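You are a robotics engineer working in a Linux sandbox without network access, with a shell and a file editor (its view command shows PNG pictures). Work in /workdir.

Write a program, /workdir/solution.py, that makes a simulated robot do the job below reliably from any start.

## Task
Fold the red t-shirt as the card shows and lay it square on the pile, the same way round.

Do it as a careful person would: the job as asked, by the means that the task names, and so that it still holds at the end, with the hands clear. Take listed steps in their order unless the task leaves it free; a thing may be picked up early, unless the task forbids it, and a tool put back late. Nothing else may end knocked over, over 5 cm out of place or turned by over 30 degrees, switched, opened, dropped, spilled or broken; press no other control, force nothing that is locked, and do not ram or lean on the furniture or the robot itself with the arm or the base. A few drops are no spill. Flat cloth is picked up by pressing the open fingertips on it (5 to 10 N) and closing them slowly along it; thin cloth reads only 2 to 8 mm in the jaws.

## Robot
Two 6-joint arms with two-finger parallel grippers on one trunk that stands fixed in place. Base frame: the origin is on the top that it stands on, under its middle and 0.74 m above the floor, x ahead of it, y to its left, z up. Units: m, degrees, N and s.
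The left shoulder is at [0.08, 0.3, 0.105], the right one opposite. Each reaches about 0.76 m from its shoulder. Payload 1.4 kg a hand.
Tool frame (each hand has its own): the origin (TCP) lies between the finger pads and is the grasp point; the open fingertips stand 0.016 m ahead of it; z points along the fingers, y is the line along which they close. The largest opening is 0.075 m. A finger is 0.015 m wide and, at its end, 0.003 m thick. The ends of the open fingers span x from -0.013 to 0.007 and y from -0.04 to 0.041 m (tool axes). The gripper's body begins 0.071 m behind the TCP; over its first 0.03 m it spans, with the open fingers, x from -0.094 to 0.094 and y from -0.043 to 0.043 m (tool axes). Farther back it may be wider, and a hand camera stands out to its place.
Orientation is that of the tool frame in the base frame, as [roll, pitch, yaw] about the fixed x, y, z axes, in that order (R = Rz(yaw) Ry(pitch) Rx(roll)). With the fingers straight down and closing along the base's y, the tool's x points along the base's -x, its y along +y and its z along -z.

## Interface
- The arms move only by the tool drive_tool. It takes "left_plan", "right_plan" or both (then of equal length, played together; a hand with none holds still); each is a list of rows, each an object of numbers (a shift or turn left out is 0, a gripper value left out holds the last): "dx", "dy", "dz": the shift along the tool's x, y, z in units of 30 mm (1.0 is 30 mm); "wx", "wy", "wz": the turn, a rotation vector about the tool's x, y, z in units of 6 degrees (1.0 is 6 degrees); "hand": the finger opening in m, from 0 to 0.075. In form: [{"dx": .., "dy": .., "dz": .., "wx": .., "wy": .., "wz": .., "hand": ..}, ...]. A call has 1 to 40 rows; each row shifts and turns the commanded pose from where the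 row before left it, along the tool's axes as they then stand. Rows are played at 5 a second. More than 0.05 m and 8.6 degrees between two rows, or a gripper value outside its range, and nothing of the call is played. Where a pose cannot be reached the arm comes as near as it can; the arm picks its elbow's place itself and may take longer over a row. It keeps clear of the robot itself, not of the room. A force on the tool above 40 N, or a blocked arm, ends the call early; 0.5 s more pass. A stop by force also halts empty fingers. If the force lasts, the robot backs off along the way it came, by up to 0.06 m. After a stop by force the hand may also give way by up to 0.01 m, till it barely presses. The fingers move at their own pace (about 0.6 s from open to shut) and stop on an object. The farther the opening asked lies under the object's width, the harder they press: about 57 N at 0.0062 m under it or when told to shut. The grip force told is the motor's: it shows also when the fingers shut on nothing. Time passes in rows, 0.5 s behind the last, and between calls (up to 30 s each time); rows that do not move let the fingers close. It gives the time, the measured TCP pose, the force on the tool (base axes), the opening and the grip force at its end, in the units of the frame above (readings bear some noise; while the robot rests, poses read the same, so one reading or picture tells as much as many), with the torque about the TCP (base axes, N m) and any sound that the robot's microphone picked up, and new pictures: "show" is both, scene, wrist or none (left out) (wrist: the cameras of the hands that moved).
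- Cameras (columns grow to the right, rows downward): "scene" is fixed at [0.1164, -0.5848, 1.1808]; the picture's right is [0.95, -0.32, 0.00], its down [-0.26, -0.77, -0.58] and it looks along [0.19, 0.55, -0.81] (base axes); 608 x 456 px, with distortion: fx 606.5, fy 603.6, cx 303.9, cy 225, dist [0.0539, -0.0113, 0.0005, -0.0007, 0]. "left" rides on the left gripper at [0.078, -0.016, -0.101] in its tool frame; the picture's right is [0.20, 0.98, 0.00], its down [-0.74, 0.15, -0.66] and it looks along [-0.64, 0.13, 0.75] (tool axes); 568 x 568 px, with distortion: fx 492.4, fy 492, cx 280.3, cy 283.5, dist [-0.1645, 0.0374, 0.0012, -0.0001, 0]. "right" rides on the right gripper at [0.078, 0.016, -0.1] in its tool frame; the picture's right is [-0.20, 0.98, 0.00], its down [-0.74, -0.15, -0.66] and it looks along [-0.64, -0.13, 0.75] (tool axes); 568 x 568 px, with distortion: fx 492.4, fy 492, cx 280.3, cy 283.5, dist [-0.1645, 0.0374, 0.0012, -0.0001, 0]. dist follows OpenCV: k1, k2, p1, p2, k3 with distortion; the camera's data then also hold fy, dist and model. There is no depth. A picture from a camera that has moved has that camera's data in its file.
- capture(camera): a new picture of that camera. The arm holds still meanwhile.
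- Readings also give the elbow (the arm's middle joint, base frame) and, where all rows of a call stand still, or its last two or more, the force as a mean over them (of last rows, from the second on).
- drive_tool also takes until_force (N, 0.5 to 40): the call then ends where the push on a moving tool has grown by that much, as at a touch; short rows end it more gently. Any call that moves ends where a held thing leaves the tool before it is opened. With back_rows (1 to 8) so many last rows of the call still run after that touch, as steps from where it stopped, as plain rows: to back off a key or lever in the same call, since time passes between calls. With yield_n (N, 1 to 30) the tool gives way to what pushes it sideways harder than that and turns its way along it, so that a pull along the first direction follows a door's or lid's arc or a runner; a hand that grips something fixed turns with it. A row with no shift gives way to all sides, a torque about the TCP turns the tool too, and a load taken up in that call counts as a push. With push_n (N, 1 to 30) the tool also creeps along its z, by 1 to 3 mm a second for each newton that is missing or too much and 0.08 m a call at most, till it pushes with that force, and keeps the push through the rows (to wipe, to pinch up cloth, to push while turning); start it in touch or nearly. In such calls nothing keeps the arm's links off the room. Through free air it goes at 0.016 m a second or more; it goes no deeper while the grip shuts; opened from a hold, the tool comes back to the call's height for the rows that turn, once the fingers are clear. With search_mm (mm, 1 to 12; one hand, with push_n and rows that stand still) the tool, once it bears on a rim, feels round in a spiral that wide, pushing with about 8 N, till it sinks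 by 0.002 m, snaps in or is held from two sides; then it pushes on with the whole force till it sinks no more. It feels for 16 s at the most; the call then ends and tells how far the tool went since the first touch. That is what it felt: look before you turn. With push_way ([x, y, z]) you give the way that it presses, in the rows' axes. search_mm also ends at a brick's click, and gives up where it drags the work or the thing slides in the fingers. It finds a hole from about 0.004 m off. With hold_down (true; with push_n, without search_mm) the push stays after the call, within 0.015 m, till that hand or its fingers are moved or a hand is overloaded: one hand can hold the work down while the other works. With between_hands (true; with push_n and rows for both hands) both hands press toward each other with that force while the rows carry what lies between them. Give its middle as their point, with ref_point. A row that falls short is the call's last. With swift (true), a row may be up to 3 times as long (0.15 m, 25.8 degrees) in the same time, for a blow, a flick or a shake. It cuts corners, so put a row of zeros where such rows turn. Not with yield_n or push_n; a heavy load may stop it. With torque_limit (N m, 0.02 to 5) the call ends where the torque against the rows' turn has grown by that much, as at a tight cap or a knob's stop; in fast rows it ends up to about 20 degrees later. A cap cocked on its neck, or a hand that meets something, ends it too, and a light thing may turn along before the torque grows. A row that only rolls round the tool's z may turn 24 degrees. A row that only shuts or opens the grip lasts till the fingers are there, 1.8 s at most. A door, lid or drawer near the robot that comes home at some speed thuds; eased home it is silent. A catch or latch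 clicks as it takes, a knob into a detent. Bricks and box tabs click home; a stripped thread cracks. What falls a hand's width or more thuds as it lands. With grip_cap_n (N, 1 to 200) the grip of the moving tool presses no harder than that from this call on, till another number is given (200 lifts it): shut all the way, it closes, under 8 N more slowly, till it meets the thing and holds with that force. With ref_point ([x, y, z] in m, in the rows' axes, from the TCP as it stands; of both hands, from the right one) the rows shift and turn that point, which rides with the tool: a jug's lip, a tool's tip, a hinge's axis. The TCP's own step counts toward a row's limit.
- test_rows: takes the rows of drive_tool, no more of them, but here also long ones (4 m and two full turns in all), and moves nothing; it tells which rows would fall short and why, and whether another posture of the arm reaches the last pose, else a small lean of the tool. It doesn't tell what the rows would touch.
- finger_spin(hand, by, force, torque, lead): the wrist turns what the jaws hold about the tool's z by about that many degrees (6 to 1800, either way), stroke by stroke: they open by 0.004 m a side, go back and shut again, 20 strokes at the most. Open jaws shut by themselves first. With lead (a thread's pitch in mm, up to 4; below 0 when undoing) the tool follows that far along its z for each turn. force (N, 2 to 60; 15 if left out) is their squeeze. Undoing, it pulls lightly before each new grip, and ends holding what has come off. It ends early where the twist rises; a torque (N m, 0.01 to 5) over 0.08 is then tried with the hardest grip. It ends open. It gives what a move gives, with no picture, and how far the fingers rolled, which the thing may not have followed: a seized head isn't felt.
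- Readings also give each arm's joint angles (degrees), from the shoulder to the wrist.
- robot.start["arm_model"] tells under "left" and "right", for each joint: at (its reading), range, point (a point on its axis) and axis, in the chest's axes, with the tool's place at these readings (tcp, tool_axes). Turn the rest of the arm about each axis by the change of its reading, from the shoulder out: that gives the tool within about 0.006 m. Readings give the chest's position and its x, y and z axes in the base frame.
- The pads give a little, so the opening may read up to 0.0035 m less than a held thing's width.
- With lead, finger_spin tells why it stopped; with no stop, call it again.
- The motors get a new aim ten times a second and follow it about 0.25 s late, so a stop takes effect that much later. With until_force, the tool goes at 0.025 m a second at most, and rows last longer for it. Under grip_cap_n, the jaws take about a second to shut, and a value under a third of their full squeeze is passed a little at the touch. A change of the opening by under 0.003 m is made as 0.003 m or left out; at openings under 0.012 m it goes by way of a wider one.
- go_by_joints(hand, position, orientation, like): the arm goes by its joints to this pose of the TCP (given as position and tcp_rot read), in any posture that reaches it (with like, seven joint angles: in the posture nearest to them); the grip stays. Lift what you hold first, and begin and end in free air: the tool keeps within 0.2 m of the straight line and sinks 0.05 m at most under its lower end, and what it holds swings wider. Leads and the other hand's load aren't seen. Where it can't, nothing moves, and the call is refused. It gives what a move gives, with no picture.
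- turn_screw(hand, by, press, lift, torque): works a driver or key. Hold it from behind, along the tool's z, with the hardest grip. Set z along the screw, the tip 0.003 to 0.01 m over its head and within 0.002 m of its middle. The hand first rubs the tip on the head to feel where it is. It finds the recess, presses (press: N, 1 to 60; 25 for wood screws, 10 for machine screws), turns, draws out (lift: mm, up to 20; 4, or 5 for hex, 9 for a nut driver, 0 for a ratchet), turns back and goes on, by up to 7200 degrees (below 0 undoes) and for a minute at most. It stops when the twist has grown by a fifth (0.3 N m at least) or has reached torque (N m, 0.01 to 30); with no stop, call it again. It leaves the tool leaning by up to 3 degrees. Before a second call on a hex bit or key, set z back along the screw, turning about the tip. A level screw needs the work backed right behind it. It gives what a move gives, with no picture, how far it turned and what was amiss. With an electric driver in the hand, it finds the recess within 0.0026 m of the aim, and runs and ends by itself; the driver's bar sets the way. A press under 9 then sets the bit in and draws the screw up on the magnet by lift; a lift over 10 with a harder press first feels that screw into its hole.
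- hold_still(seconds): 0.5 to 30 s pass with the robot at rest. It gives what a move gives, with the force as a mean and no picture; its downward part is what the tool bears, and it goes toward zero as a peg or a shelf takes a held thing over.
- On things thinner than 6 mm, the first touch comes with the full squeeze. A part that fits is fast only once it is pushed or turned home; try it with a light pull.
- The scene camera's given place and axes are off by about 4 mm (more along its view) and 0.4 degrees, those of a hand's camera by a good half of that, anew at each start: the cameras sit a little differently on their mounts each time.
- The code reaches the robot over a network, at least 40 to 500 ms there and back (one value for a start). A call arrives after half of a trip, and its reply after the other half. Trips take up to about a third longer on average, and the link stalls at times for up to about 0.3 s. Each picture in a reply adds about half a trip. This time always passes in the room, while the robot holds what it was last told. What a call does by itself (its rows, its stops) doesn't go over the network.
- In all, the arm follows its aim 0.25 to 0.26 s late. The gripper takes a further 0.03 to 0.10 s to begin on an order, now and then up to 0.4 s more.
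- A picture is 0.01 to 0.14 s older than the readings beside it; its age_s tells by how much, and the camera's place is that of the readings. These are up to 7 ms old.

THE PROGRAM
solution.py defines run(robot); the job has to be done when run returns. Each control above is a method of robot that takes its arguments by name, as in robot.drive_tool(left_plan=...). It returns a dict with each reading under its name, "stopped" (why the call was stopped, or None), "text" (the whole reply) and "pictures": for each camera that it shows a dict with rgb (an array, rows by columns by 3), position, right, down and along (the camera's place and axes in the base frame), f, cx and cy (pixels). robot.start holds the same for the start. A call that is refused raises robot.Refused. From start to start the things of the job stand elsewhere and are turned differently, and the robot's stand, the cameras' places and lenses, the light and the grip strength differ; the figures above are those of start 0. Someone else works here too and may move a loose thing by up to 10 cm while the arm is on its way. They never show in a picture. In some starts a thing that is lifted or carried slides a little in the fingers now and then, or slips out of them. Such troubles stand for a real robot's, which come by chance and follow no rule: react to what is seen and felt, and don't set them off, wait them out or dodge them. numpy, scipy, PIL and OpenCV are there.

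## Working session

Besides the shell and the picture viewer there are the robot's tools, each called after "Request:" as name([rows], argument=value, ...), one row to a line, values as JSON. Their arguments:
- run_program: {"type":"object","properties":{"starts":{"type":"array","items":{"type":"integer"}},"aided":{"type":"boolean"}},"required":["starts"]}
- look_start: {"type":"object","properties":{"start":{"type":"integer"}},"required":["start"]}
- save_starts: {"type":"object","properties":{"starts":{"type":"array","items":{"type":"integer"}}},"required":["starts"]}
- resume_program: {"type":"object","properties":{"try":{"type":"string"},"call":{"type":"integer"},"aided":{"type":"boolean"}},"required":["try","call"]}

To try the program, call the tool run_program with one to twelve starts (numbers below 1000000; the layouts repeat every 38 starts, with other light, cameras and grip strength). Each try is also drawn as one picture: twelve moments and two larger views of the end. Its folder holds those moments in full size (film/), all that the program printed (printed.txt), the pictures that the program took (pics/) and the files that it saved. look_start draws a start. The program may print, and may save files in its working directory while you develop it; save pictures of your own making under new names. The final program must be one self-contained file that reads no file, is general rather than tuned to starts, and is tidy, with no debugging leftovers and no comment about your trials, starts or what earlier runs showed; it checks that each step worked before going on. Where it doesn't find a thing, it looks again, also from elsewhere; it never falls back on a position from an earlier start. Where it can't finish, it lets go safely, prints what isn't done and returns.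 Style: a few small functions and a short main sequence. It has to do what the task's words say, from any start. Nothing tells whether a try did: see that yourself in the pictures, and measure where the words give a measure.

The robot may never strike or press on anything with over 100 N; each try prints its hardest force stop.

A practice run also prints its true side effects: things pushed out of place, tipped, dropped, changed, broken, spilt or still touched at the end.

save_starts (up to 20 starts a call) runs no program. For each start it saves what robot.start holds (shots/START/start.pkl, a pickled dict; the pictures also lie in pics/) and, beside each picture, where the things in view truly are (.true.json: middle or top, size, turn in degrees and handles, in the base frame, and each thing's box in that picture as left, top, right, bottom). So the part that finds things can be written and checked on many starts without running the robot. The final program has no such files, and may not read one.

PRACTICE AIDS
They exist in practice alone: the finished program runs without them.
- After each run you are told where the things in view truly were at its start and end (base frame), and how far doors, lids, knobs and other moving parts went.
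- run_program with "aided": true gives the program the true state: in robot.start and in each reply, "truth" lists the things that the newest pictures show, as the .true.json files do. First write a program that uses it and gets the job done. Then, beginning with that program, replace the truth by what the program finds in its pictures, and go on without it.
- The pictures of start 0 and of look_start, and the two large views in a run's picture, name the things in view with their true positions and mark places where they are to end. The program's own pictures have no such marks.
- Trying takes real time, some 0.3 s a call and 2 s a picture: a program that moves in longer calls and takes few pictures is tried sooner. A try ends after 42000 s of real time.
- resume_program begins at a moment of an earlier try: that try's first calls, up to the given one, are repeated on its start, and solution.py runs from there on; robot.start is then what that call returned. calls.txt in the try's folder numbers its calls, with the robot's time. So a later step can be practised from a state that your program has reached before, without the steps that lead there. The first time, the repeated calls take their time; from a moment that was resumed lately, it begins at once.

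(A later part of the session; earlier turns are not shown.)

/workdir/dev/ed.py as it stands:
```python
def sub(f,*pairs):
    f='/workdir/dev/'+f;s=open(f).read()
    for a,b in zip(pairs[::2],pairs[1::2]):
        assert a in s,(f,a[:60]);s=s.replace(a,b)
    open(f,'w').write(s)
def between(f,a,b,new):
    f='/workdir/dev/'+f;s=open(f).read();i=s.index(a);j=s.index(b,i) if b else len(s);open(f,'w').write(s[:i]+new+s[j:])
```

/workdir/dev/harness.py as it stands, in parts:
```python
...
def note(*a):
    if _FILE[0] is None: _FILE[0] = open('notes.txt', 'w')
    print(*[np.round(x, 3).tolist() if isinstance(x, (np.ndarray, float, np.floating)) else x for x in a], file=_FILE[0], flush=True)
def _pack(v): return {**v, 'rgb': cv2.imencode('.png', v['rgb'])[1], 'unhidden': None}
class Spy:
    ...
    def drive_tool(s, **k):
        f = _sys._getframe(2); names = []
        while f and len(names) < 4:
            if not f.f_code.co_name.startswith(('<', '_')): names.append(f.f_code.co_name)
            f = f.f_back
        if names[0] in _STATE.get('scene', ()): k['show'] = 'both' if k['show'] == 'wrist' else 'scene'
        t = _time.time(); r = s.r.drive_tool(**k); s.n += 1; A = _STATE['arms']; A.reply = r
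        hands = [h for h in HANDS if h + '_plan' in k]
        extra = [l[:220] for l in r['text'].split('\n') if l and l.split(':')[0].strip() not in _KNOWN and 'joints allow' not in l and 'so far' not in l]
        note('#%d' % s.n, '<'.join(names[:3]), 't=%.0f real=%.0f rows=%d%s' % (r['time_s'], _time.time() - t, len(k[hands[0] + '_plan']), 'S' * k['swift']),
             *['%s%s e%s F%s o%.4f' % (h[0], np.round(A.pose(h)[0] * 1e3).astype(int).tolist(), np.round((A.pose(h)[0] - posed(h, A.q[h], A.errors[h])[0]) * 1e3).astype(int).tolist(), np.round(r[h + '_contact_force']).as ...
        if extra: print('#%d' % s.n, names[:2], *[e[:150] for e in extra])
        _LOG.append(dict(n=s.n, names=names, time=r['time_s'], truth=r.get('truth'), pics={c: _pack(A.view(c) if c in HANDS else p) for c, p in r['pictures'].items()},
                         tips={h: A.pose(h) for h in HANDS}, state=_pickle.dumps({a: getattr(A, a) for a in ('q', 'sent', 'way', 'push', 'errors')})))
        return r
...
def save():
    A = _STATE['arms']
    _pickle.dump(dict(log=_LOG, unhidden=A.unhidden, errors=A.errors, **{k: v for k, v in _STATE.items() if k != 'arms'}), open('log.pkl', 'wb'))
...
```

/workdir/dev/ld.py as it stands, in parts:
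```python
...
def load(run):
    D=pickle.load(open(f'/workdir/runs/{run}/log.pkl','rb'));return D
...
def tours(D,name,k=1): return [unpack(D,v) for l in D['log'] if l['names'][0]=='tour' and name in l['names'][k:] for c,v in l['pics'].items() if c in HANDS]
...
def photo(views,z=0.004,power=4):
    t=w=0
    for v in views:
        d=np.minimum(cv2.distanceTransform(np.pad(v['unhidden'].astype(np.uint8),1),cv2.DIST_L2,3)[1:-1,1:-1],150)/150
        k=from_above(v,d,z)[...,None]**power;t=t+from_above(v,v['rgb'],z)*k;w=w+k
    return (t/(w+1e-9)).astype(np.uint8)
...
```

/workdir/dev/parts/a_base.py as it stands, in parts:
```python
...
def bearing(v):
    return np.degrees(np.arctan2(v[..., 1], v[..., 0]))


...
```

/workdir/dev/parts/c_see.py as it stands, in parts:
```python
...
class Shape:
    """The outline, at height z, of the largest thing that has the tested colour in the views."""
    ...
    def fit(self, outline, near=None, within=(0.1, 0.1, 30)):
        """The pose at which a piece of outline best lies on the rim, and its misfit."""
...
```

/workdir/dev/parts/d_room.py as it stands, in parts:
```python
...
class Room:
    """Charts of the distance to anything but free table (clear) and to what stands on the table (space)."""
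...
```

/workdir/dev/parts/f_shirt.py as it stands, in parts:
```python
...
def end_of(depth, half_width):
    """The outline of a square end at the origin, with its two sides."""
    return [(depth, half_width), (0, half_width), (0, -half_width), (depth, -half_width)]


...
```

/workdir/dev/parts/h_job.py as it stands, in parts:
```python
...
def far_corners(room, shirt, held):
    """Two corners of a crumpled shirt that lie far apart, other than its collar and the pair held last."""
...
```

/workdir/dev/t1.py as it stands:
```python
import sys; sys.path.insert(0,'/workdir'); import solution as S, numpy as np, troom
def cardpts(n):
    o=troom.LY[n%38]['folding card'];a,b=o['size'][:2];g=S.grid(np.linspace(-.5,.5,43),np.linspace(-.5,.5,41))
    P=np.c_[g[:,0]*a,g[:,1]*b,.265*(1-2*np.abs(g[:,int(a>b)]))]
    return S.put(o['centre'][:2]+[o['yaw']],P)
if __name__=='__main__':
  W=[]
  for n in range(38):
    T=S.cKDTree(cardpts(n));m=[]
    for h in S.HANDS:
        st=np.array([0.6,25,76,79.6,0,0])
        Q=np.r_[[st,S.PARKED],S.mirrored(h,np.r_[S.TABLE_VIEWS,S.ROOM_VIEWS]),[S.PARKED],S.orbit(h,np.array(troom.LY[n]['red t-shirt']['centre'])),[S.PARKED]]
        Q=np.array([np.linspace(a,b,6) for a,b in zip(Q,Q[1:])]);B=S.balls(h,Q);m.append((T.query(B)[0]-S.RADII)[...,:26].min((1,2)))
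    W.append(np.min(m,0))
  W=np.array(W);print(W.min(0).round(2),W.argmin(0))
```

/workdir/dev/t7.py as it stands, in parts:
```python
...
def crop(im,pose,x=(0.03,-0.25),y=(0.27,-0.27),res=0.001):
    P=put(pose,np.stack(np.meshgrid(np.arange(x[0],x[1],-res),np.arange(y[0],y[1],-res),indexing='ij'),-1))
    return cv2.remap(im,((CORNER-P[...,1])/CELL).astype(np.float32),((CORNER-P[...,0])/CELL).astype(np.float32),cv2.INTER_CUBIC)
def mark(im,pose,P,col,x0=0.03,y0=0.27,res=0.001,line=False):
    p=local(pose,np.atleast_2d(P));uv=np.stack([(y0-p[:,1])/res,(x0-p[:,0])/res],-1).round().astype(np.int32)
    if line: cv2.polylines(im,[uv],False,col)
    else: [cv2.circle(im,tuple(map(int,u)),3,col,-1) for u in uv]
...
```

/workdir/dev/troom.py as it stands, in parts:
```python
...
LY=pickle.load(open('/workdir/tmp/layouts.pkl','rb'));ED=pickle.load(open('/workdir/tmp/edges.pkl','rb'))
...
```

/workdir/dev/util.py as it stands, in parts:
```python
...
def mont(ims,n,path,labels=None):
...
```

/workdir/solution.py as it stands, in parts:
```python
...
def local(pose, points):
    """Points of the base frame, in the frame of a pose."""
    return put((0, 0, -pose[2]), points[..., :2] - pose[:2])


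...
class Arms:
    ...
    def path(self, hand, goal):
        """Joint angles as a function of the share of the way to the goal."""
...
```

```bash
cd /workdir/dev; cat parts/b_cal.py ld.py; cat all4.sh; ls; ls ../runs | tr '\n' ' ' | cut -c1-3000
```

```text
# ------------------------------------------------------------------------------------------------- calibration

# Spread of an arm's errors: six joint offsets, the turn and the shift of its camera, the shift of its foot.
ERROR_SPREAD = np.array([0.5, 0.15, 0.15, 3, 2, 3] + [0.25] * 3 + [0.0015] * 3 + [0.008] * 2)
TABLE_VIEWS = np.array([[22, -15, 88, 76, -45, -110], [-5, -5, 85, 72, -45, -110], [-12, -25, 95, 78, -45, -110]])
ROOM_VIEWS = np.array([[-19, 3, 85, 66, -27, -80], [0, -15, 83, 78, -59, -100], [4, -13, 101, 76, -10, -90],
                       [14, -29, 95, 74, 14, -97], [7, -27, 86, 78, 11, -87], [14, -28, 83, 79, 34, -101],
                       [-25, -27, 103, 77, 51, -99]])


def mirrored(hand, postures):
    """Postures of the left arm, for either arm."""
    return postures * np.array([SIDE[hand], 1, 1, 1, SIDE[hand], SIDE[hand]], float)


def camera_pose(view, errors):
    tip, axes = posed(view["hand"], view["q"], errors)
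    return tip + axes @ (view["mount"][0] + errors[9:12]), axes @ view["mount"][1] @ turn(errors[6:9])


def largest(mask, weight=1.0):
    """The connected part of a mask that has the most weight."""
    labels = ndimage.label(mask)[0]
    return (labels == np.bincount(labels.ravel(), (mask * weight).ravel()).argmax()) & mask


def unhidden(views):
    """The pixels of a hand's camera that its own dark fingers leave free."""
    bright = np.percentile([cv2.blur(view["rgb"], (5, 5)).max(2) for view in views], 85, axis=0)
    fingers = np.maximum.accumulate(largest(bright < 0.6 * np.median(bright[:len(bright) // 2])), 0)
    return cv2.dilate(fingers.astype(np.uint8), np.ones((13, 13))) == 0


def features(view):
    """Rays (in camera axes) and descriptors of a picture's marked spots."""
    grey = cv2.createCLAHE(3, (6, 6)).apply(cv2.GaussianBlur(view["rgb"][..., 0], (0, 0), 0.8))
    spots, marks = cv2.SIFT_create(1500, contrastThreshold=0.012).detectAndCompute(
        grey, 255 * view["unhidden"].astype(np.uint8))
    if len(spots) < 2:
        return np.ones((2, 3)), np.zeros((2, 128), np.float32)
    lens = np.array([[view["f"], 0, view["cx"]], [0, view["fy"], view["cy"]], [0, 0, 1]])
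    rays = cv2.undistortPointsIter(np.array([[spot.pt] for spot in spots]), lens, np.array(view["dist"]),
                                   None, None, (3, 20, 1e-9))[:, 0]
    return np.c_[rays, np.ones(len(rays))], np.sqrt(marks / marks.sum(1, keepdims=True))


def matches(views):
    """For each pair of views, their numbers and the rays of the spots that both show."""
    found, pairs = [features(view) for view in views], []
    for i, (rays, marks) in enumerate(found):
        for j, (other_rays, other_marks) in enumerate(found[:i]):
            likeness = marks @ other_marks.T
            best, second = likeness.argmax(1), np.partition(likeness, -2, 1)[:, -2]
            mutual = likeness.argmax(0)[best] == np.arange(len(best))
            good = mutual & (1 - likeness.max(1) < 0.6 * (1 - second))
            good &= norm(rays - other_rays[best]) > 0.01
            pairs.append((i, j, rays[good], other_rays[best[good]]))
    return pairs


def consistent(pairs):
    """A sample of the matches that agree on one camera motion per pair of views."""
    kept = []
    for i, j, a, b in pairs:
        agree = cv2.findEssentialMat(a[:, :2], b[:, :2], np.eye(3), cv2.RANSAC, 0.999, 0.002)[1] if len(a) > 11 else None
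        if agree is not None and agree.sum() > max(11, len(a) / 2):
            kept += [(i, j, a[k], b[k]) for k in np.random.default_rng(0).permutation(np.flatnonzero(agree))[:50]]
    if len(kept) < 200:
        raise Failed("the cameras show too little to calibrate the arms")
    return [np.array(column) for column in zip(*kept)]


def fit_errors(views, pairs):
    """The arms' errors that make the rays of matched spots meet."""
    i, j, a, b = consistent(pairs)

    def errors(scaled):
        return dict(zip(HANDS, scaled.reshape(2, -1) * ERROR_SPREAD))

    def misses(scaled):
        eyes, axes = map(np.array, zip(*[camera_pose(view, errors(scaled)[view["hand"]]) for view in views]))
        line, u, w = unit(eyes[j] - eyes[i]), dot(axes[i], a[:, None]), dot(axes[j], b[:, None])
        m, n = np.cross(line, u), np.cross(line, w)
        return dot(m, w) / np.sqrt(dot(m, m) + dot(n, n) + 1e-4) * views[0]["f"]

    scaled, eye = np.zeros(2 * len(ERROR_SPREAD)), np.eye(2 * len(ERROR_SPREAD))
    for round_ in range(10):
        miss = misses(scaled)
        weight = 0.4 / np.sqrt(1 + (miss / max(0.5, 8 / 2 ** round_)) ** 2)
        slopes = np.array([(misses(scaled + 1e-3 * e) - miss) * weight / 1e-3 for e in eye])
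        scaled -= np.linalg.solve(slopes @ slopes.T + eye, slopes @ (miss * weight) + scaled)
    return errors(scaled)


def orbit(hand, centre):
    """Postures that show a thing on the table from several sides."""
    side, postures = SIDE[hand], []
    for swing, z, back, tilt in ((-70, .2, .07, 0), (-35, .15, .08, -10), (0, .2, .1, 0), (35, .15, .08, -10),
                                 (70, .2, .07, 0), (30, .2, .15, 20), (-30, .23, .15, 20)):
        tip = centre - back * toward(bearing(centre - BASE[hand]) + side * swing)
        tip = vec(np.clip(tip[0], 0.19, 0.5), side * np.clip(side * tip[1], -0.15, 0.22), z)
        out = bearing(tip - BASE[hand])
        postures.append(reach(hand, tip, tool(out + np.clip(wrap(bearing(centre - tip) - out), -80, 80), tilt)))
    return postures


def calibrate(arms):
    """Looks round the room and at the shirt, learns the arms' errors, and returns the views and their matches."""
    views = []
    for hand in HANDS:
        views += arms.tour(hand, mirrored(hand, np.r_[TABLE_VIEWS, ROOM_VIEWS]))
        arms.unhidden[hand] = unhidden([view for view in views if view["hand"] == hand])
    centre = Shape([arms.placed(view) for view in views], is_red, 0.03, doubt=0.5).centre
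    for hand in HANDS:
        views += arms.tour(hand, orbit(hand, centre))
        arms.unhidden[hand] = unhidden([view for view in views if view["hand"] == hand])
    views = [arms.placed(view) for view in views]
    pairs = matches(views)
    arms.errors = fit_errors(views, pairs)
    return [arms.placed(view) for view in views], pairs


import sys,pickle,time,glob; sys.path.insert(0,'/workdir/dev')
exec(''.join(open(f).read() for f in sorted(glob.glob('/workdir/dev/parts/*.py'))))
from util import mont
import troom
def load(run):
    D=pickle.load(open(f'/workdir/runs/{run}/log.pkl','rb'));return D
def unpack(D,v):
    v={**v,'rgb':cv2.imdecode(v['rgb'],-1)}
    if 'hand' in v: v['eye'],v['axes']=camera_pose(v,D['errors'][v['hand']]);v['unhidden']=D['unhidden'][v['hand']]
    return v
def tours(D,name,k=1): return [unpack(D,v) for l in D['log'] if l['names'][0]=='tour' and name in l['names'][k:] for c,v in l['pics'].items() if c in HANDS]
def oldview(v): return {**v,'eye':np.array(v['position']),'axes':np.array([v['right'],v['down'],v['along']]).T,'unhidden':v['free']}
def photo(views,z=0.004,power=4):
    t=w=0
    for v in views:
        d=np.minimum(cv2.distanceTransform(np.pad(v['unhidden'].astype(np.uint8),1),cv2.DIST_L2,3)[1:-1,1:-1],150)/150
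        k=from_above(v,d,z)[...,None]**power;t=t+from_above(v,v['rgb'],z)*k;w=w+k
    return (t/(w+1e-9)).astype(np.uint8)
def paint(im,polys=(),dots=(),crop=(0.66,0.02,0.5,-0.34),scale=1.25,masks=()):
    im=cv2.resize(im,None,fx=scale,fy=scale,interpolation=cv2.INTER_AREA if scale<1 else cv2.INTER_LINEAR);f=lambda P:((CORNER-np.asarray(P)[...,1::-1])/CELL*scale+(scale-1)/2).round().astype(np.int32)
    cols=[(255,255,0),(0,255,255),(0,255,0),(255,0,255),(255,255,255)]
    for m,c in zip(masks,cols[::-1]): cv2.polylines(im,cv2.findContours(cv2.resize(m.astype(np.uint8),im.shape[1::-1],interpolation=0),cv2.RETR_LIST,cv2.CHAIN_APPROX_NONE)[0],True,c)
    for k,P in enumerate(polys): cv2.polylines(im,[np.ascontiguousarray(f(P))],False,cols[k%5])
    for p in dots: cv2.circle(im,tuple(map(int,f(p))),2,(0,0,255),-1)
    (c0,r0),(c1,r1)=f(np.array([[crop[0],crop[2]],[crop[1],crop[3]]]));return im[max(r0,0):r1,max(c0,0):c1]
export OMP_NUM_THREADS=1 OPENBLAS_NUM_THREADS=1
(K=2 python3 fk4.py ${1:-0 1 2 3 5 7 8 13 14 15 16 17 18 22 23 24 27 29 30 32 36 37} > /tmp/a.txt 2>&1 &  python3 fk4.py ${2:-4 9 20 33 28 6 31 10 25 12 19 21 11f 26f 34f} > /tmp/b.txt 2>&1; wait); cat /tmp/a.txt /tmp/b.txt | sed 's/The shirt is on the pile.//; s/t [0-9]* calls [0-9]* cpu [0-9]* |//; s/aside //' | paste - - | tr -s ' \t' ' ' | cut -c1-220
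E3.py
E4.py
__pycache__
all4.sh
c10.py
c11.py
c12.py
c13.py
c4.py
c5.py
c6.py
c7.py
c8.py
c9.py
cal.py
cal2.py
cal3.py
col.py
d1.py
d2.py
d3.py
dry.py
ed.py
edges.py
ev.py
ex.py
fake.py
fk2.py
fk3.py
fk4.py
harness.py
hf.py
job.py
k3.py
kin.py
kin2.py
lay.py
ld.py
lib.py
lv.py
m3.py
mot.py
mot2.py
old1
parts
place.py
plan.py
pr.py
pr2.py
rm.py
rp.py
rz.py
see.py
sq.py
sv.py
t1.py
t2.py
t3.py
t4.py
t5.py
t6.py
t7.py
t8.py
t9.py
tp.py
troom.py
tv.py
util.py
x_percept.py
002_start1 004_start3 005_start18 005_start3 005_start35 005_start7 006_start18 006_start3 007_start34 008_start0 008_start12 008_start15 008_start26 008_start28 008_start34 008_start4 008_start7 009_start11 009_start18 009_start3 009_start34 009_start41 009_start49 010_start34 011_start18 012_start11 012_start13 012_start16 012_start18 012_start26 012_start7 013_start0 013_start1 013_start10 013_start14 013_start2 013_start3 013_start4 013_start5 013_start6 013_start7 013_start8 013_start9 014_start11 014_start13 014_start15 014_start16 014_start17 014_start18 014_start21 014_start26 014_start3 014_start34 014_start7 014_start8 015_start18 016_start18 017_start18 018_start18 019_start18 020_start18 021_start18 022_start39 022_start42 022_start44 022_start47 022_start49 022_start50 022_start57 022_start58 022_start64 022_start66 022_start69 022_start72 
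```

```bash
cd /workdir/dev; cat t9.py; cat t7.py; cat x_percept.py; cat util.py | head -30; ls tmp 2>/dev/null | head -3; ls /workdir/tmp | tr '\n' ' ' | cut -c1-1500
```

```text
from ld import *
from t7 import crop,mark
ims=[];lab=[]
for n in (50,57,39,66,69,42,47,58,49,64,72,16,11,34,26,3,7,13):
    if n>38: D=load(f'022_start{n}');V=tours(D,'calibrate');V=V[:3]+V[10:13]
    else: V=[oldview(v) for v in pickle.load(open(f'/workdir/tmp/cal{n}.pkl','rb'))];V=V[:3]+V[12:15]
    s=Shape(V,is_red,.004,.1);P,O,sh=s.tips();t=troom.LY[n%38]['red t-shirt'];K=np.array(t['own_corners']+[t['neck']]);g=np.r_[s.centre[:2],bearing(K[4]-s.centre)]
    im=crop(photo(V,.01),g,(.15,-.15),(.15,-.15));m=lambda P,c,**k:mark(im,g,P,c,.15,.15,**k);m(s.rim,(255,255,255),line=True);m(K[:2],(0,255,0));m(K[2:4],(0,0,255));m(K[4],(255,0,255));m(P,(255,255,0))
    tail=-at(depth_in(s.depth>.05),P)-.05
    for p,a,b in zip(local(g,P),tail,sh): cv2.putText(im,'%d/%d'%(a*1e3,b*100),(int(np.clip((.15-p[1])*1e3-15,0,255)),int((.15-p[0])*1e3-6)),0,.4,(0,0,0),1)
    ims.append(im);lab.append(n)
mont(ims,6,'/workdir/tmp/t.png',lab)
from ld import *
def chart(views,f,z):
    t=w=0
    for v in views:
        d=np.minimum(cv2.distanceTransform(np.pad(v['unhidden'].astype(np.uint8),1),cv2.DIST_L2,3)[1:-1,1:-1],150)/150
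        k=from_above(v,d,z)**4;t=t+from_above(v,f(v),z)*k;w=w+k
    return t/(w+1e-9)
def crop(im,pose,x=(0.03,-0.25),y=(0.27,-0.27),res=0.001):
    P=put(pose,np.stack(np.meshgrid(np.arange(x[0],x[1],-res),np.arange(y[0],y[1],-res),indexing='ij'),-1))
    return cv2.remap(im,((CORNER-P[...,1])/CELL).astype(np.float32),((CORNER-P[...,0])/CELL).astype(np.float32),cv2.INTER_CUBIC)
def mark(im,pose,P,col,x0=0.03,y0=0.27,res=0.001,line=False):
    p=local(pose,np.atleast_2d(P));uv=np.stack([(y0-p[:,1])/res,(x0-p[:,0])/res],-1).round().astype(np.int32)
    if line: cv2.polylines(im,[uv],False,col)
    else: [cv2.circle(im,tuple(map(int,u)),3,col,-1) for u in uv]
if __name__=='__main__':
  ims=[];lab=[]
  for n in (18,16,26,3,7,21,17,8,15):
    st=pickle.load(open(f'/workdir/tmp/st{n}.pkl','rb'))[1];V=[oldview(v) for v in st['views']];T=st['truth']*[1,1,0]
    s=Shape(V,is_red,.004,.1);m=T[:2].mean(0);hem,col,c,c2,L=flat_frames(s,np.r_[m[:2]+.02,bearing(T[4]-m)+5]);g=shifted(hem,L)
    im=crop(photo(V),g);mark(im,g,T,(0,0,255));mark(im,g,put(col,NECK),(0,255,255),line=True);mark(im,g,put(g,[(0.03,0),(-.25,0)]),(255,255,0),line=True);ims.append(im);lab.append(n)
  mont(ims,3,'/workdir/tmp/t.png',lab)
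def run(robot):
    _sys.path.insert(0, '/workdir/dev'); import troom, plan as old
    n = start_no(); arms = Arms(robot); _STATE['scene'] = ()
    try:
        arms.park(); t = _time.process_time(); views, pairs = calibrate(arms); note('cpu', _time.process_time() - t, *arms.errors.values())
        room = troom.true_room(n); room['height'][room['height'] > 0.095] = 0.27; c = troom.LY[n % 38]['folded blue t-shirt']['centre']
        hand = HANDS[c[1] < 0]; arms.tour(hand, old.view_poses(room, hand, np.r_[c[:2], 0.04]))
    finally: save()
import numpy as np, cv2, pickle, json
from PIL import Image
def project(cam,P):
    P=np.asarray(P,float)-np.asarray(cam['position'])
    x=P@np.asarray(cam['right']);y=P@np.asarray(cam['down']);z=P@np.asarray(cam['along'])
    zz=np.maximum(z,1e-3);x=x/zz;y=y/zz
    k1,k2,p1,p2,k3=cam['dist'];r2=x*x+y*y
    g=1+k1*r2+k2*r2*r2+k3*r2**3
    u=cam['cx']+cam['f']*(x*g+2*p1*x*y+p2*(r2+2*x*x));v=cam['cy']+cam['fy']*(y*g+p1*(r2+2*y*y)+2*p2*x*y)
    bad=(z<1e-3)|(r2>1.2)
    return np.stack([np.where(bad,-1e4,u),np.where(bad,-1e4,v)],-1)
def top(cam,xr=(-0.3,0.9),yr=(-0.8,0.9),res=0.003,z=0,grid=0.1):
    xs=np.arange(xr[1],xr[0],-res);ys=np.arange(yr[1],yr[0],-res)
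    X,Y=np.meshgrid(xs,ys,indexing='ij')
    uv=project(cam,np.stack([X,Y,np.full_like(X,z)],-1)).astype(np.float32)
    im=cv2.remap(cam['rgb'],uv[...,0],uv[...,1],cv2.INTER_LINEAR)
    if grid:
      for x in np.arange(-1,1,grid):
        for y in np.arange(-1,1,grid):
            cv2.circle(im,(int(round((yr[1]-y)/res)),int(round((xr[1]-x)/res))),3 if abs(x)+abs(y)<1e-6 else 1,(0,255,255),-1)
    return im
def loadpic(p):
    c=json.load(open(p.replace('.png','.json')));c['rgb']=np.array(Image.open(p).convert('RGB'));return c
def mont(ims,n,path,labels=None):
    h=max(i.shape[0] for i in ims);w=max(i.shape[1] for i in ims)
    M=np.zeros((h*((len(ims)+n-1)//n),w*n,3),np.uint8)
    for k,i in enumerate(ims):
        if i.ndim==2:i=np.dstack([i]*3)
        i=np.ascontiguousarray(i).copy()
        if labels is not None: cv2.putText(i,str(labels[k]),(4,16),0,0.55,(255,255,0),2)
006_start18.pkl 006_start3.pkl 008_0.pkl 008_12.pkl 008_15.pkl 008_26.pkl 008_28.pkl 008_34.pkl 008_4.pkl 008_7.pkl cal11.pkl cal13.pkl cal16.pkl cal26.pkl cal3.pkl cal34.pkl cal7.pkl cal8.pkl cams008.pkl card.png edges.pkl job.py layouts.pkl lib.py load.txt log.pkl m0.png m1.png m2.png m3.png m4.png pairs39.pkl pairs42.pkl pairs47.pkl pairs49.pkl pairs50.pkl pairs57.pkl pairs58.pkl pairs64.pkl pairs66.pkl pairs69.pkl pairs72.pkl plan.py room39.pkl room42.pkl room47.pkl room49.pkl room50.pkl room57.pkl room58.pkl room64.pkl room66.pkl room69.pkl room72.pkl rows.pkl see.py st11.pkl st13.pkl st15.pkl st16.pkl st17.pkl st18.pkl st21.pkl st26.pkl st3.pkl st34.pkl st7.pkl st8.pkl t.png t2.png tab.py util.py 
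```

```bash
cd /workdir/dev; cat > t10.py <<'E'
from ld import *
from t7 import crop,mark
import types
ims=[];lab=[]
for n in (50,57,39,66,69,42,47,58,49,64,72):
    D=load(f'022_start{n}');V=tours(D,'calibrate');V=V[:3]+V[10:13]
    room=pickle.load(open(f'/workdir/tmp/room{n}.pkl','rb'))
    if isinstance(room,dict): r=Room.__new__(Room);r.__dict__.update(room);room=r
    s=Shape(V,is_red,.004,.1);P,O=far_corners(room,s,None);t=troom.LY[n%38]['red t-shirt'];K=np.array(t['own_corners']+[t['neck']]);g=np.r_[s.centre[:2],bearing(K[4]-s.centre)]
    im=crop(photo(V,.01),g,(.15,-.15),(.15,-.15));m=lambda P,c,**k:mark(im,g,P,c,.15,.15,**k);m(s.rim,(255,255,255),line=True);m(K[:2],(0,255,0));m(K[2:4],(0,0,255));m(K[4],(255,0,255));m(P,(255,255,0));m(P-.018*O,(0,255,255))
    ims.append(im);lab.append('%d %.2f'%(n,s.fit(end_of(.11,BODY))[1]))
mont(ims,4,'/workdir/tmp/t.png',lab)
E
python3 t10.py; grep -n "room" fk4.py | head
```

```text
15:    n=S['n'];t=troom.LY[n];X,Y=CELLS[...,0],CELLS[...,1];off=((X-Y)/2**.5>troom.ED[n][1]) if n in troom.ED else (X<-.05)|(X>.66)
18:    s.free=~off&~basket&(card==0)&~robot;s.fixed=np.maximum(card,LOW_THING*basket);s.set_pile(S['pile']);s.middle=level(np.array(t['red t-shirt']['centre']));S['room']=s
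46:            if 'room' in S:
51:                    worse('ROOM'+h[0]+w,S['room'].clearance(B[h]));worse('SELF'+h[0]+w,own_gap(B[h]))
57:    n=int(a.rstrip('f'));t=troom.LY[n];b=t['folded blue t-shirt'];r=t['red t-shirt'];S.clear();g=np.r_[r['centre'][:2],bearing(np.array(r['neck'])-r['centre'])]
60:    room=S['room'];im=np.dstack([90*room.free+40]*3).astype(np.uint8);im[...,2]=np.clip(im[...,2]+room.fixed*600,0,255)
```

View /workdir/tmp/t.png

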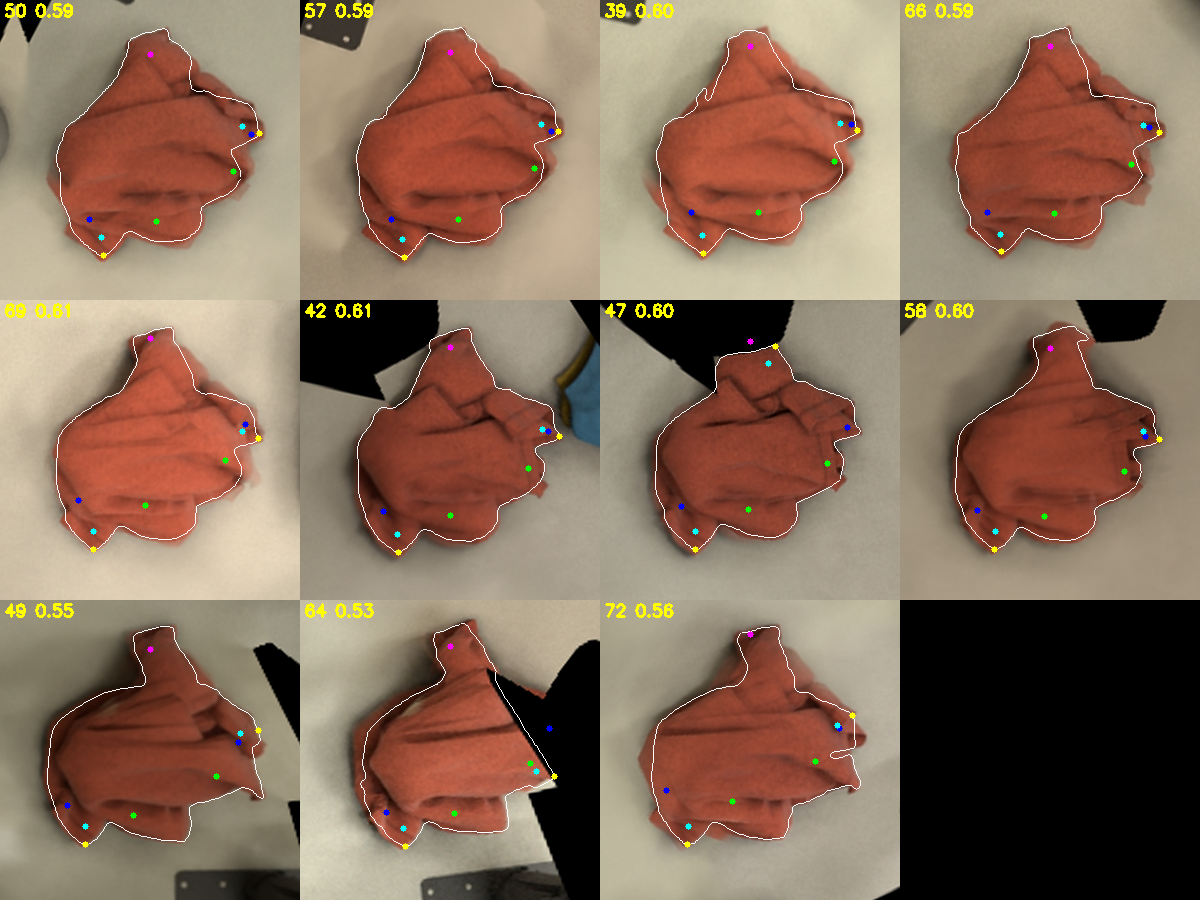

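```bash
cd /workdir/dev; cat > x_log.py <<'E'
def _who(k=2):
    f = _sys._getframe(k)
    while f.f_code.co_name.startswith(('<', '_')): f = f.f_back
    return f.f_code.co_name
def _watch(owner, name, tell):
    inner = owner[name] if isinstance(owner, dict) else getattr(owner, name)
    def _outer(*a, **k):
        try: r = inner(*a, **k)
        except Failed as e:
            note('   ', name + '<' + _who(), 'FAILED', str(e)); raise
        note('   ', name + '<' + _who(), *tell(r, *a, **k)); return r
    owner.__setitem__(name, _outer) if isinstance(owner, dict) else setattr(owner, name, _outer)
_G = globals()
_watch(Shape, 'fit', lambda r, *a, **k: r)
_watch(Shape, 'strayed', lambda r, *a: [r])
_watch(_G, 'tighten', lambda r, *a: [r])
_watch(_G, 'packet_frame', lambda r, *a: r)
_watch(_G, 'shows_print', lambda r, s: [r, int(s.holes.sum())])
_watch(_G, 'strip_place', lambda r, *a: r)
_watch(_G, 'flip_places', lambda r, *a: r)
_watch(_G, 'climb_start', lambda r, *a: r)
_watch(_G, 'half_frames', lambda r, s, side: ['side', side, 'off', -side * local(r[0], r[1])[1]])
_press_on = press_on
def press_on(arms, shirt, path, *a):
    note('    path', _who(), np.round(path.cost).astype(int).tolist(), 'spins', [int(s[0]) for s in path.spins], 'cpu %.0f' % _time.process_time())
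    _STATE.setdefault('paths', []).append(dict(n=arms.robot.n, tips=path.tips, hands=path.hands, rim=shirt.rim)); save()
    return _press_on(arms, shirt, path, *a)
_Room = Room.__init__
def _room(s, *a): _Room(s, *a); _STATE['room'] = dict(free=s.free, fixed=s.fixed.astype(np.float32), middle=s.middle)
Room.__init__ = _room
_run = run
E
cat > x_full.py <<'E'
ATTEMPTS = 1
def run(robot):
    _STATE['scene'] = ('carry', 'pinch', 'park', 'slide')
    try: _run(robot)
    except Exception: _tb.print_exc(limit=-3, file=_sys.stdout)
    finally: save()
E
python3 - <<'E'
from ed import *
sub('harness.py',"if not f.f_code.co_name.startswith(('<', '_')): names","if not f.f_code.co_name.startswith(('<', '_')) and f.f_code.co_name not in ('travel', 'tries') and f.f_code.co_name not in names: names")
sub('harness.py',"if names[0] in _STATE.get('scene', ()):","if names[0] in _STATE.get('scene', ()) and names[:2] != ['park', 'tour']:")
E
cat parts/*.py harness.py x_log.py x_full.py > ../solution.py; cd ..; python3 -c "import solution"; grep -n "_getframe" dev/harness.py; sed -n 1,70p dev/fk4.py | cut -c1-260
```

```text
14:        f = _sys._getframe(2); names = []
# dry run of the parts with ideal silhouettes: python3 fk4.py layouts...
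exec(open("/workdir/dev/ld.py").read())
import fake as F0,os
from t1 import cardpts
S={};G=globals()
def poly_mask(P):
    m=np.zeros(CELLS.shape[:2],np.uint8);cv2.fillPoly(m,[((CORNER-np.asarray(P)[:,1::-1])/CELL).round().astype(np.int32)],1);return m>0
def votes(views,test,z):
    m=poly_mask(S['poly'] if test is is_red else put(S['pile'],PILE_OUTLINE))
    if test is is_red and S.get('up'): c=np.mean(S['poly'],0);m&=norm(level(CELLS-c))>.025
    return 3.*m,3.*~m
def collar_marks(pile,pose): return -abs(wrap(pose[2]-S['pile'][2]))
def calibrate(arms): return [],[]
def true_init(s,views,pairs):
    n=S['n'];t=troom.LY[n];X,Y=CELLS[...,0],CELLS[...,1];off=((X-Y)/2**.5>troom.ED[n][1]) if n in troom.ED else (X<-.05)|(X>.66)
    o=t['wash basket'] if 'wash basket' in t else None;basket=poly_mask(put(o['centre'][:2]+[o['yaw']],box(*o['size'][:2]))) if o else off&False
    card=card_heights(cardpts(n));robot=(np.hypot(X,Y)<.05)|((X<.1)&(np.abs(np.abs(Y)-.3)<.1))
    s.free=~off&~basket&(card==0)&~robot;s.fixed=np.maximum(card,LOW_THING*basket);s.set_pile(S['pile']);s.middle=level(np.array(t['red t-shirt']['centre']));S['room']=s
Room.__init__=true_init
HALF=np.array(NECK[3:]+[(-.11,.24),(-.192,.195),(-.185,BODY),(-.42,BODY)]);TEE=np.r_[HALF,HALF[:0:-1]*[1,-1]]
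def hook(name,f):
    g=G[name]
    def w(*a,**k): r=g(*a,**k);f(r,a);S['polys'].append(S['poly']);return r
    G[name]=w
def frame_of(r): return np.r_[r.mean(0)[:2],bearing(r[0]-r[1])-90]
def s1(r,a): S['poly']=put(frame_of(r),[(.28,.155),(.1,.155),(0,.22),(0,-.22),(.1,-.155),(.28,-.155)])
def s2(r,a): T=TEE.copy();T[T[:,0]<-.4,0]=-S['L'];S['poly']=put(shifted(frame_of(r),S['L']-BITE),T);S['up']=S['flip'];S['txt']+=' L%.2f'%S['L']
_fl=flat_lay
def flat_lay(*a): l=_fl(*a);S['L']=norm(level(l[0]-l[-1]))[0]+BITE;return l
def s3(r,a): S['poly']=put(a[1].strips[a[-1]][1],sided(HALF_FOLDED,a[-1]));S['up']=not S['up']
def s4(r,a): S['poly']=put(shifted(r,-.22),box(.44,.18))
def s5(r,a): S['poly']=put(r,box(.22,.18))
def s6(r,a): S['poly']=put(a[-1],box(.22,.18))
def s7(r,a): S['poly']=put(a[-1],box(.22,.18));S['up']=True
def s8(r,a): S['poly']=put(S['pile'],box(.22,.18));S['txt']+=' dir %d aside %.2f'%(a[-1],local(shifted(S['pile'],0,0,a[-1]),a[3])[1])
for k,f in zip('lay_by_corners lay_by_hem lay_over fold_second_side fold_hem slide turn_packet_over draw_onto_pile'.split(),(s1,s2,s3,s4,s5,s6,s7,s8)): hook(k,f)
def tighten(arms,path,k,lag): w=norm(path.tips[4,0]-path.tips[4,1])+.016;arms.go(path.step(k,width=w));return w
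_press=press_on
def press_on(arms,shirt,path,*a): S['txt']+=' %d'%path.cost.sum();_press(arms,shirt,path,*a)
Arms.holds=lambda s,h:s.reply[h+'_opening']<.001
class Fake(F0.Fake):
    def drive_tool(s,left_plan=None,right_plan=None,swift=False,show='none'):
        P={h+'_plan':p for h,p in zip(HANDS,(left_plan,right_plan)) if p};f=sys._getframe(2);f=f.f_back if f.f_code.co_name=='travel' else f;tag=f.f_code.co_name+'<'+f.f_back.f_code.co_name
        for i in range(len(list(P.values())[0])):
            r=F0.Fake.drive_tool(s,**{k:p[i:i+1] for k,p in P.items()},swift=swift,show=show);s.t-=.7
            if 'room' in S:
                B={h:balls(h,s_q(s,h)) for h in HANDS};worse=lambda k,d:d<-.004 and S['bad'].__setitem__(k,min(d,S['bad'].get(k,0)))
                w='%d:%s%s'%(len(S['polys']),f.f_code.co_name[:5],'H'*(show=='wrist' and f.f_code.co_name=='press_on') or (f.f_locals.get('first','')))
                worse('ARMS'+w,gap(*B.values()));worse('LIM'+w,-.01*('LIMIT' in r['text']))
                for h in HANDS:
                    worse('ROOM'+h[0]+w,S['room'].clearance(B[h]));worse('SELF'+h[0]+w,own_gap(B[h]))
                    if f.f_code.co_name in('park','tour') or w[-1]=='H': worse('LOW'+h[0]+w,(s.p[h][0]+s.p[h][1]@TIP)[2]-.08)
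        s.t+=.7;s.calls=getattr(s,'calls',0)+1;return {**r,'text':''}
def s_q(s,h): p,R=s.p[h];return joints_for(h,p+R@TIP,R)[0]
ims=[];lab=[]
for a in sys.argv[1:]:
    n=int(a.rstrip('f'));t=troom.LY[n];b=t['folded blue t-shirt'];r=t['red t-shirt'];S.clear();g=np.r_[r['centre'][:2],bearing(np.array(r['neck'])-r['centre'])]
    S.update(n=n,flip=a[-1]=='f',pile=np.r_[b['centre'][:2],b['yaw']+90],txt='',bad={},polys=[],poly=put(g,[(.12,.01),(.11,.03),(.06,.05),(0,.09),(-.06,.08),(-.11,.045),(-.085,.02),(-.085,-.04),(-.03,-.085),(0,-.08),(.02,-.11),(.05,-.08),(.06,-.03),(.12,-.02)]
    R=Fake(n);c=time.process_time();print('==',a,end=' ');run(R);print('   t %.0f calls %d cpu %.0f'%(R.t,R.calls,time.process_time()-c),S['txt'],*['%s %d'%(k,v*1e3) for k,v in S['bad'].items()],sep=' | ')
    room=S['room'];im=np.dstack([90*room.free+40]*3).astype(np.uint8);im[...,2]=np.clip(im[...,2]+room.fixed*600,0,255)
    ims.append(paint(im,[np.r_[p,p[:1]] for p in S['polys']],crop=(.75,-.02,.7,-.3) if S['pile'][1]>0 else (.75,-.02,.3,-.7),scale=.7));lab.append(a)
mont(ims,5,'/workdir/tmp/t%s.png'%os.environ.get('K',''),lab)
```

```bash
cd /workdir/dev; python3 - <<'E'
from ed import *
sub('harness.py',"cv2.imencode('.png', v['rgb'])[1]","cv2.imencode('.jpg', v['rgb'], [cv2.IMWRITE_JPEG_QUALITY, 93, cv2.IMWRITE_JPEG_SAMPLING_FACTOR, cv2.IMWRITE_JPEG_SAMPLING_FACTOR_444])[1]")
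sub('x_log.py',"'cpu %.0f' % _time.process_time()","'cpu %.0f rss %d' % (_time.process_time(), __import__('resource').getrusage(0).ru_maxrss // 1024)")
E
cat parts/*.py harness.py x_log.py x_full.py > ../solution.py
python3 - <<'E'
import subprocess,resource
subprocess.run('python3 fk4.py 18',shell=True);print(resource.getrusage(resource.RUSAGE_CHILDREN).ru_maxrss//1024)
E
df -h /workdir | tail -1; free -m; du -sh /workdir/runs; cat /sys/fs/cgroup/memory.max; cat /workdir/tmp/load.txt | tail -20; cat fake.py | cut -c1-240
```

```text
== 18 The shirt is on the pile.
   t 335 calls 161 cpu 21 |  5 9 L0.41 4 3 1 27 0 2 0 1 dir 90 aside 0.00 | SELFl5:press -16 | SELFl5:pinch -16 | SELFl5:carry2 -12
455
/dev/vda        252G  7.5G   74G  10% /
               total        used        free      shared  buff/cache   available
Mem:            3984         337        3297          13         581        3647
Swap:              0           0           0
4.8G	/workdir/runs
0.01 0.07 0.03 2/128 1919
cpu  6479 0 1860 517390 93 0 46 428 0 0
0.01 0.07 0.03 2/128 1922
cpu  6483 0 1864 519384 93 0 46 428 0 0
0.01 0.06 0.03 2/128 1925
cpu  6486 0 1868 521379 93 0 46 428 0 0
0.01 0.06 0.03 2/128 1928
cpu  6488 0 1873 523372 93 0 46 428 0 0
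0.01 0.06 0.02 1/128 1931
cpu  6491 0 1878 525366 93 0 46 428 0 0
0.00 0.06 0.02 2/128 1934
cpu  6493 0 1882 527361 93 0 46 428 0 0
0.00 0.05 0.02 1/128 1937
cpu  6495 0 1887 529355 93 0 46 428 0 0
0.00 0.05 0.02 1/128 1940
cpu  6498 0 1891 531351 93 0 46 428 0 0
0.00 0.05 0.02 1/128 1943
cpu  6501 0 1895 533344 93 0 46 428 0 0
0.00 0.05 0.02 1/128 1946
cpu  6503 0 1899 535339 93 0 46 428 0 0
# kinematic stand-in: python3 fake.py start
import sys,os,importlib.util; sys.path.insert(0,'/workdir/dev')
from lib import *
import lib
lib.fit=lambda V:{h:np.zeros(15) for h in HANDS}
class Refused(Exception): pass
class Fake:
    Refused=Refused
    def __init__(s,n):
        s.start=pickle.load(open(f'/workdir/shots/{n%38}/start.pkl','rb')); s.t=0
        s.p={h:(np.array(s.start[h+'_position']),Rot.from_euler('xyz',s.start[h+'_tcp_rot'],degrees=True).as_matrix()) for h in HANDS}; s.o={h:0.075 for h in HANDS}
        s.T=list(pickle.load(open('/workdir/tmp/layouts.pkl','rb'))[n%38].values()); s.start['truth']=s.T
    def reply(s,txt='',pics=()):
        r=dict(time_s=s.t,stopped=None,text=txt,pictures={k:s.start['pictures'][k] for k in pics},truth=s.T)
        for h in HANDS:
            p,R=s.p[h];q,m=ik(h,p+R@TIP,R);g=SIDE[h];j=q*[-g,1,1,1,g,-g]+[0,0,0,0,90,0]
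            r.update({h+'_joint angles':np.insert(j,2,0).tolist(),h+'_position':p.tolist(),h+'_contact_force':[0,0,0],h+'_opening':s.o[h]})
        return r
    def drive_tool(s,left_plan=None,right_plan=None,swift=False,show='none',**k):
        P={h:p for h,p in zip(HANDS,(left_plan,right_plan)) if p}; txt=set()
        for i in range(len(list(P.values())[0])):
            for h in P:
                w=P[h][i];p,R=s.p[h];d=np.array([w.get(a,0) for a in('dx','dy','dz')])*.03;a=np.array([w.get(a,0) for a in('wx','wy','wz')])*6.
                if np.linalg.norm(d)>0.05*(1+2*swift) or np.linalg.norm(a)>8.6*(1+2*swift): raise Refused(f'row {i} {h} {d} {a}')
                s.p[h]=(p+R@d,R@turn(a,1));s.o[h]=w.get('hand',s.o[h])
            B=[]
            for h in HANDS:
                q,m=ik(h,s.p[h][0]+s.p[h][1]@TIP,s.p[h][1]);B.append(balls(h,q))
                if m<-0.5: txt.add(h+' LIMIT')
                if selfgap(B[-1])<0: txt.add(h+' SELF')
            if gap(*B)<0: txt.add('ARMS')
            s.t+=0.2
        s.t+=0.7
        return s.reply('\n'.join(txt),{'none':[],'scene':['scene'],'wrist':list(P),'both':list(P)+['scene']}[show])
if __name__=='__main__':
  for n in map(int,sys.argv[1:]):
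    d=f'/tmp/fake/000_start{n}';os.makedirs(d,exist_ok=True);os.chdir(d)
    sp=importlib.util.spec_from_file_location('sol','/workdir/solution.py');m=importlib.util.module_from_spec(sp);sp.loader.exec_module(m)
    F=Fake(n);m.run(F);print('start',n,'time',F.t)cat: /sys/fs/cgroup/memory.max: No such file or directory
```

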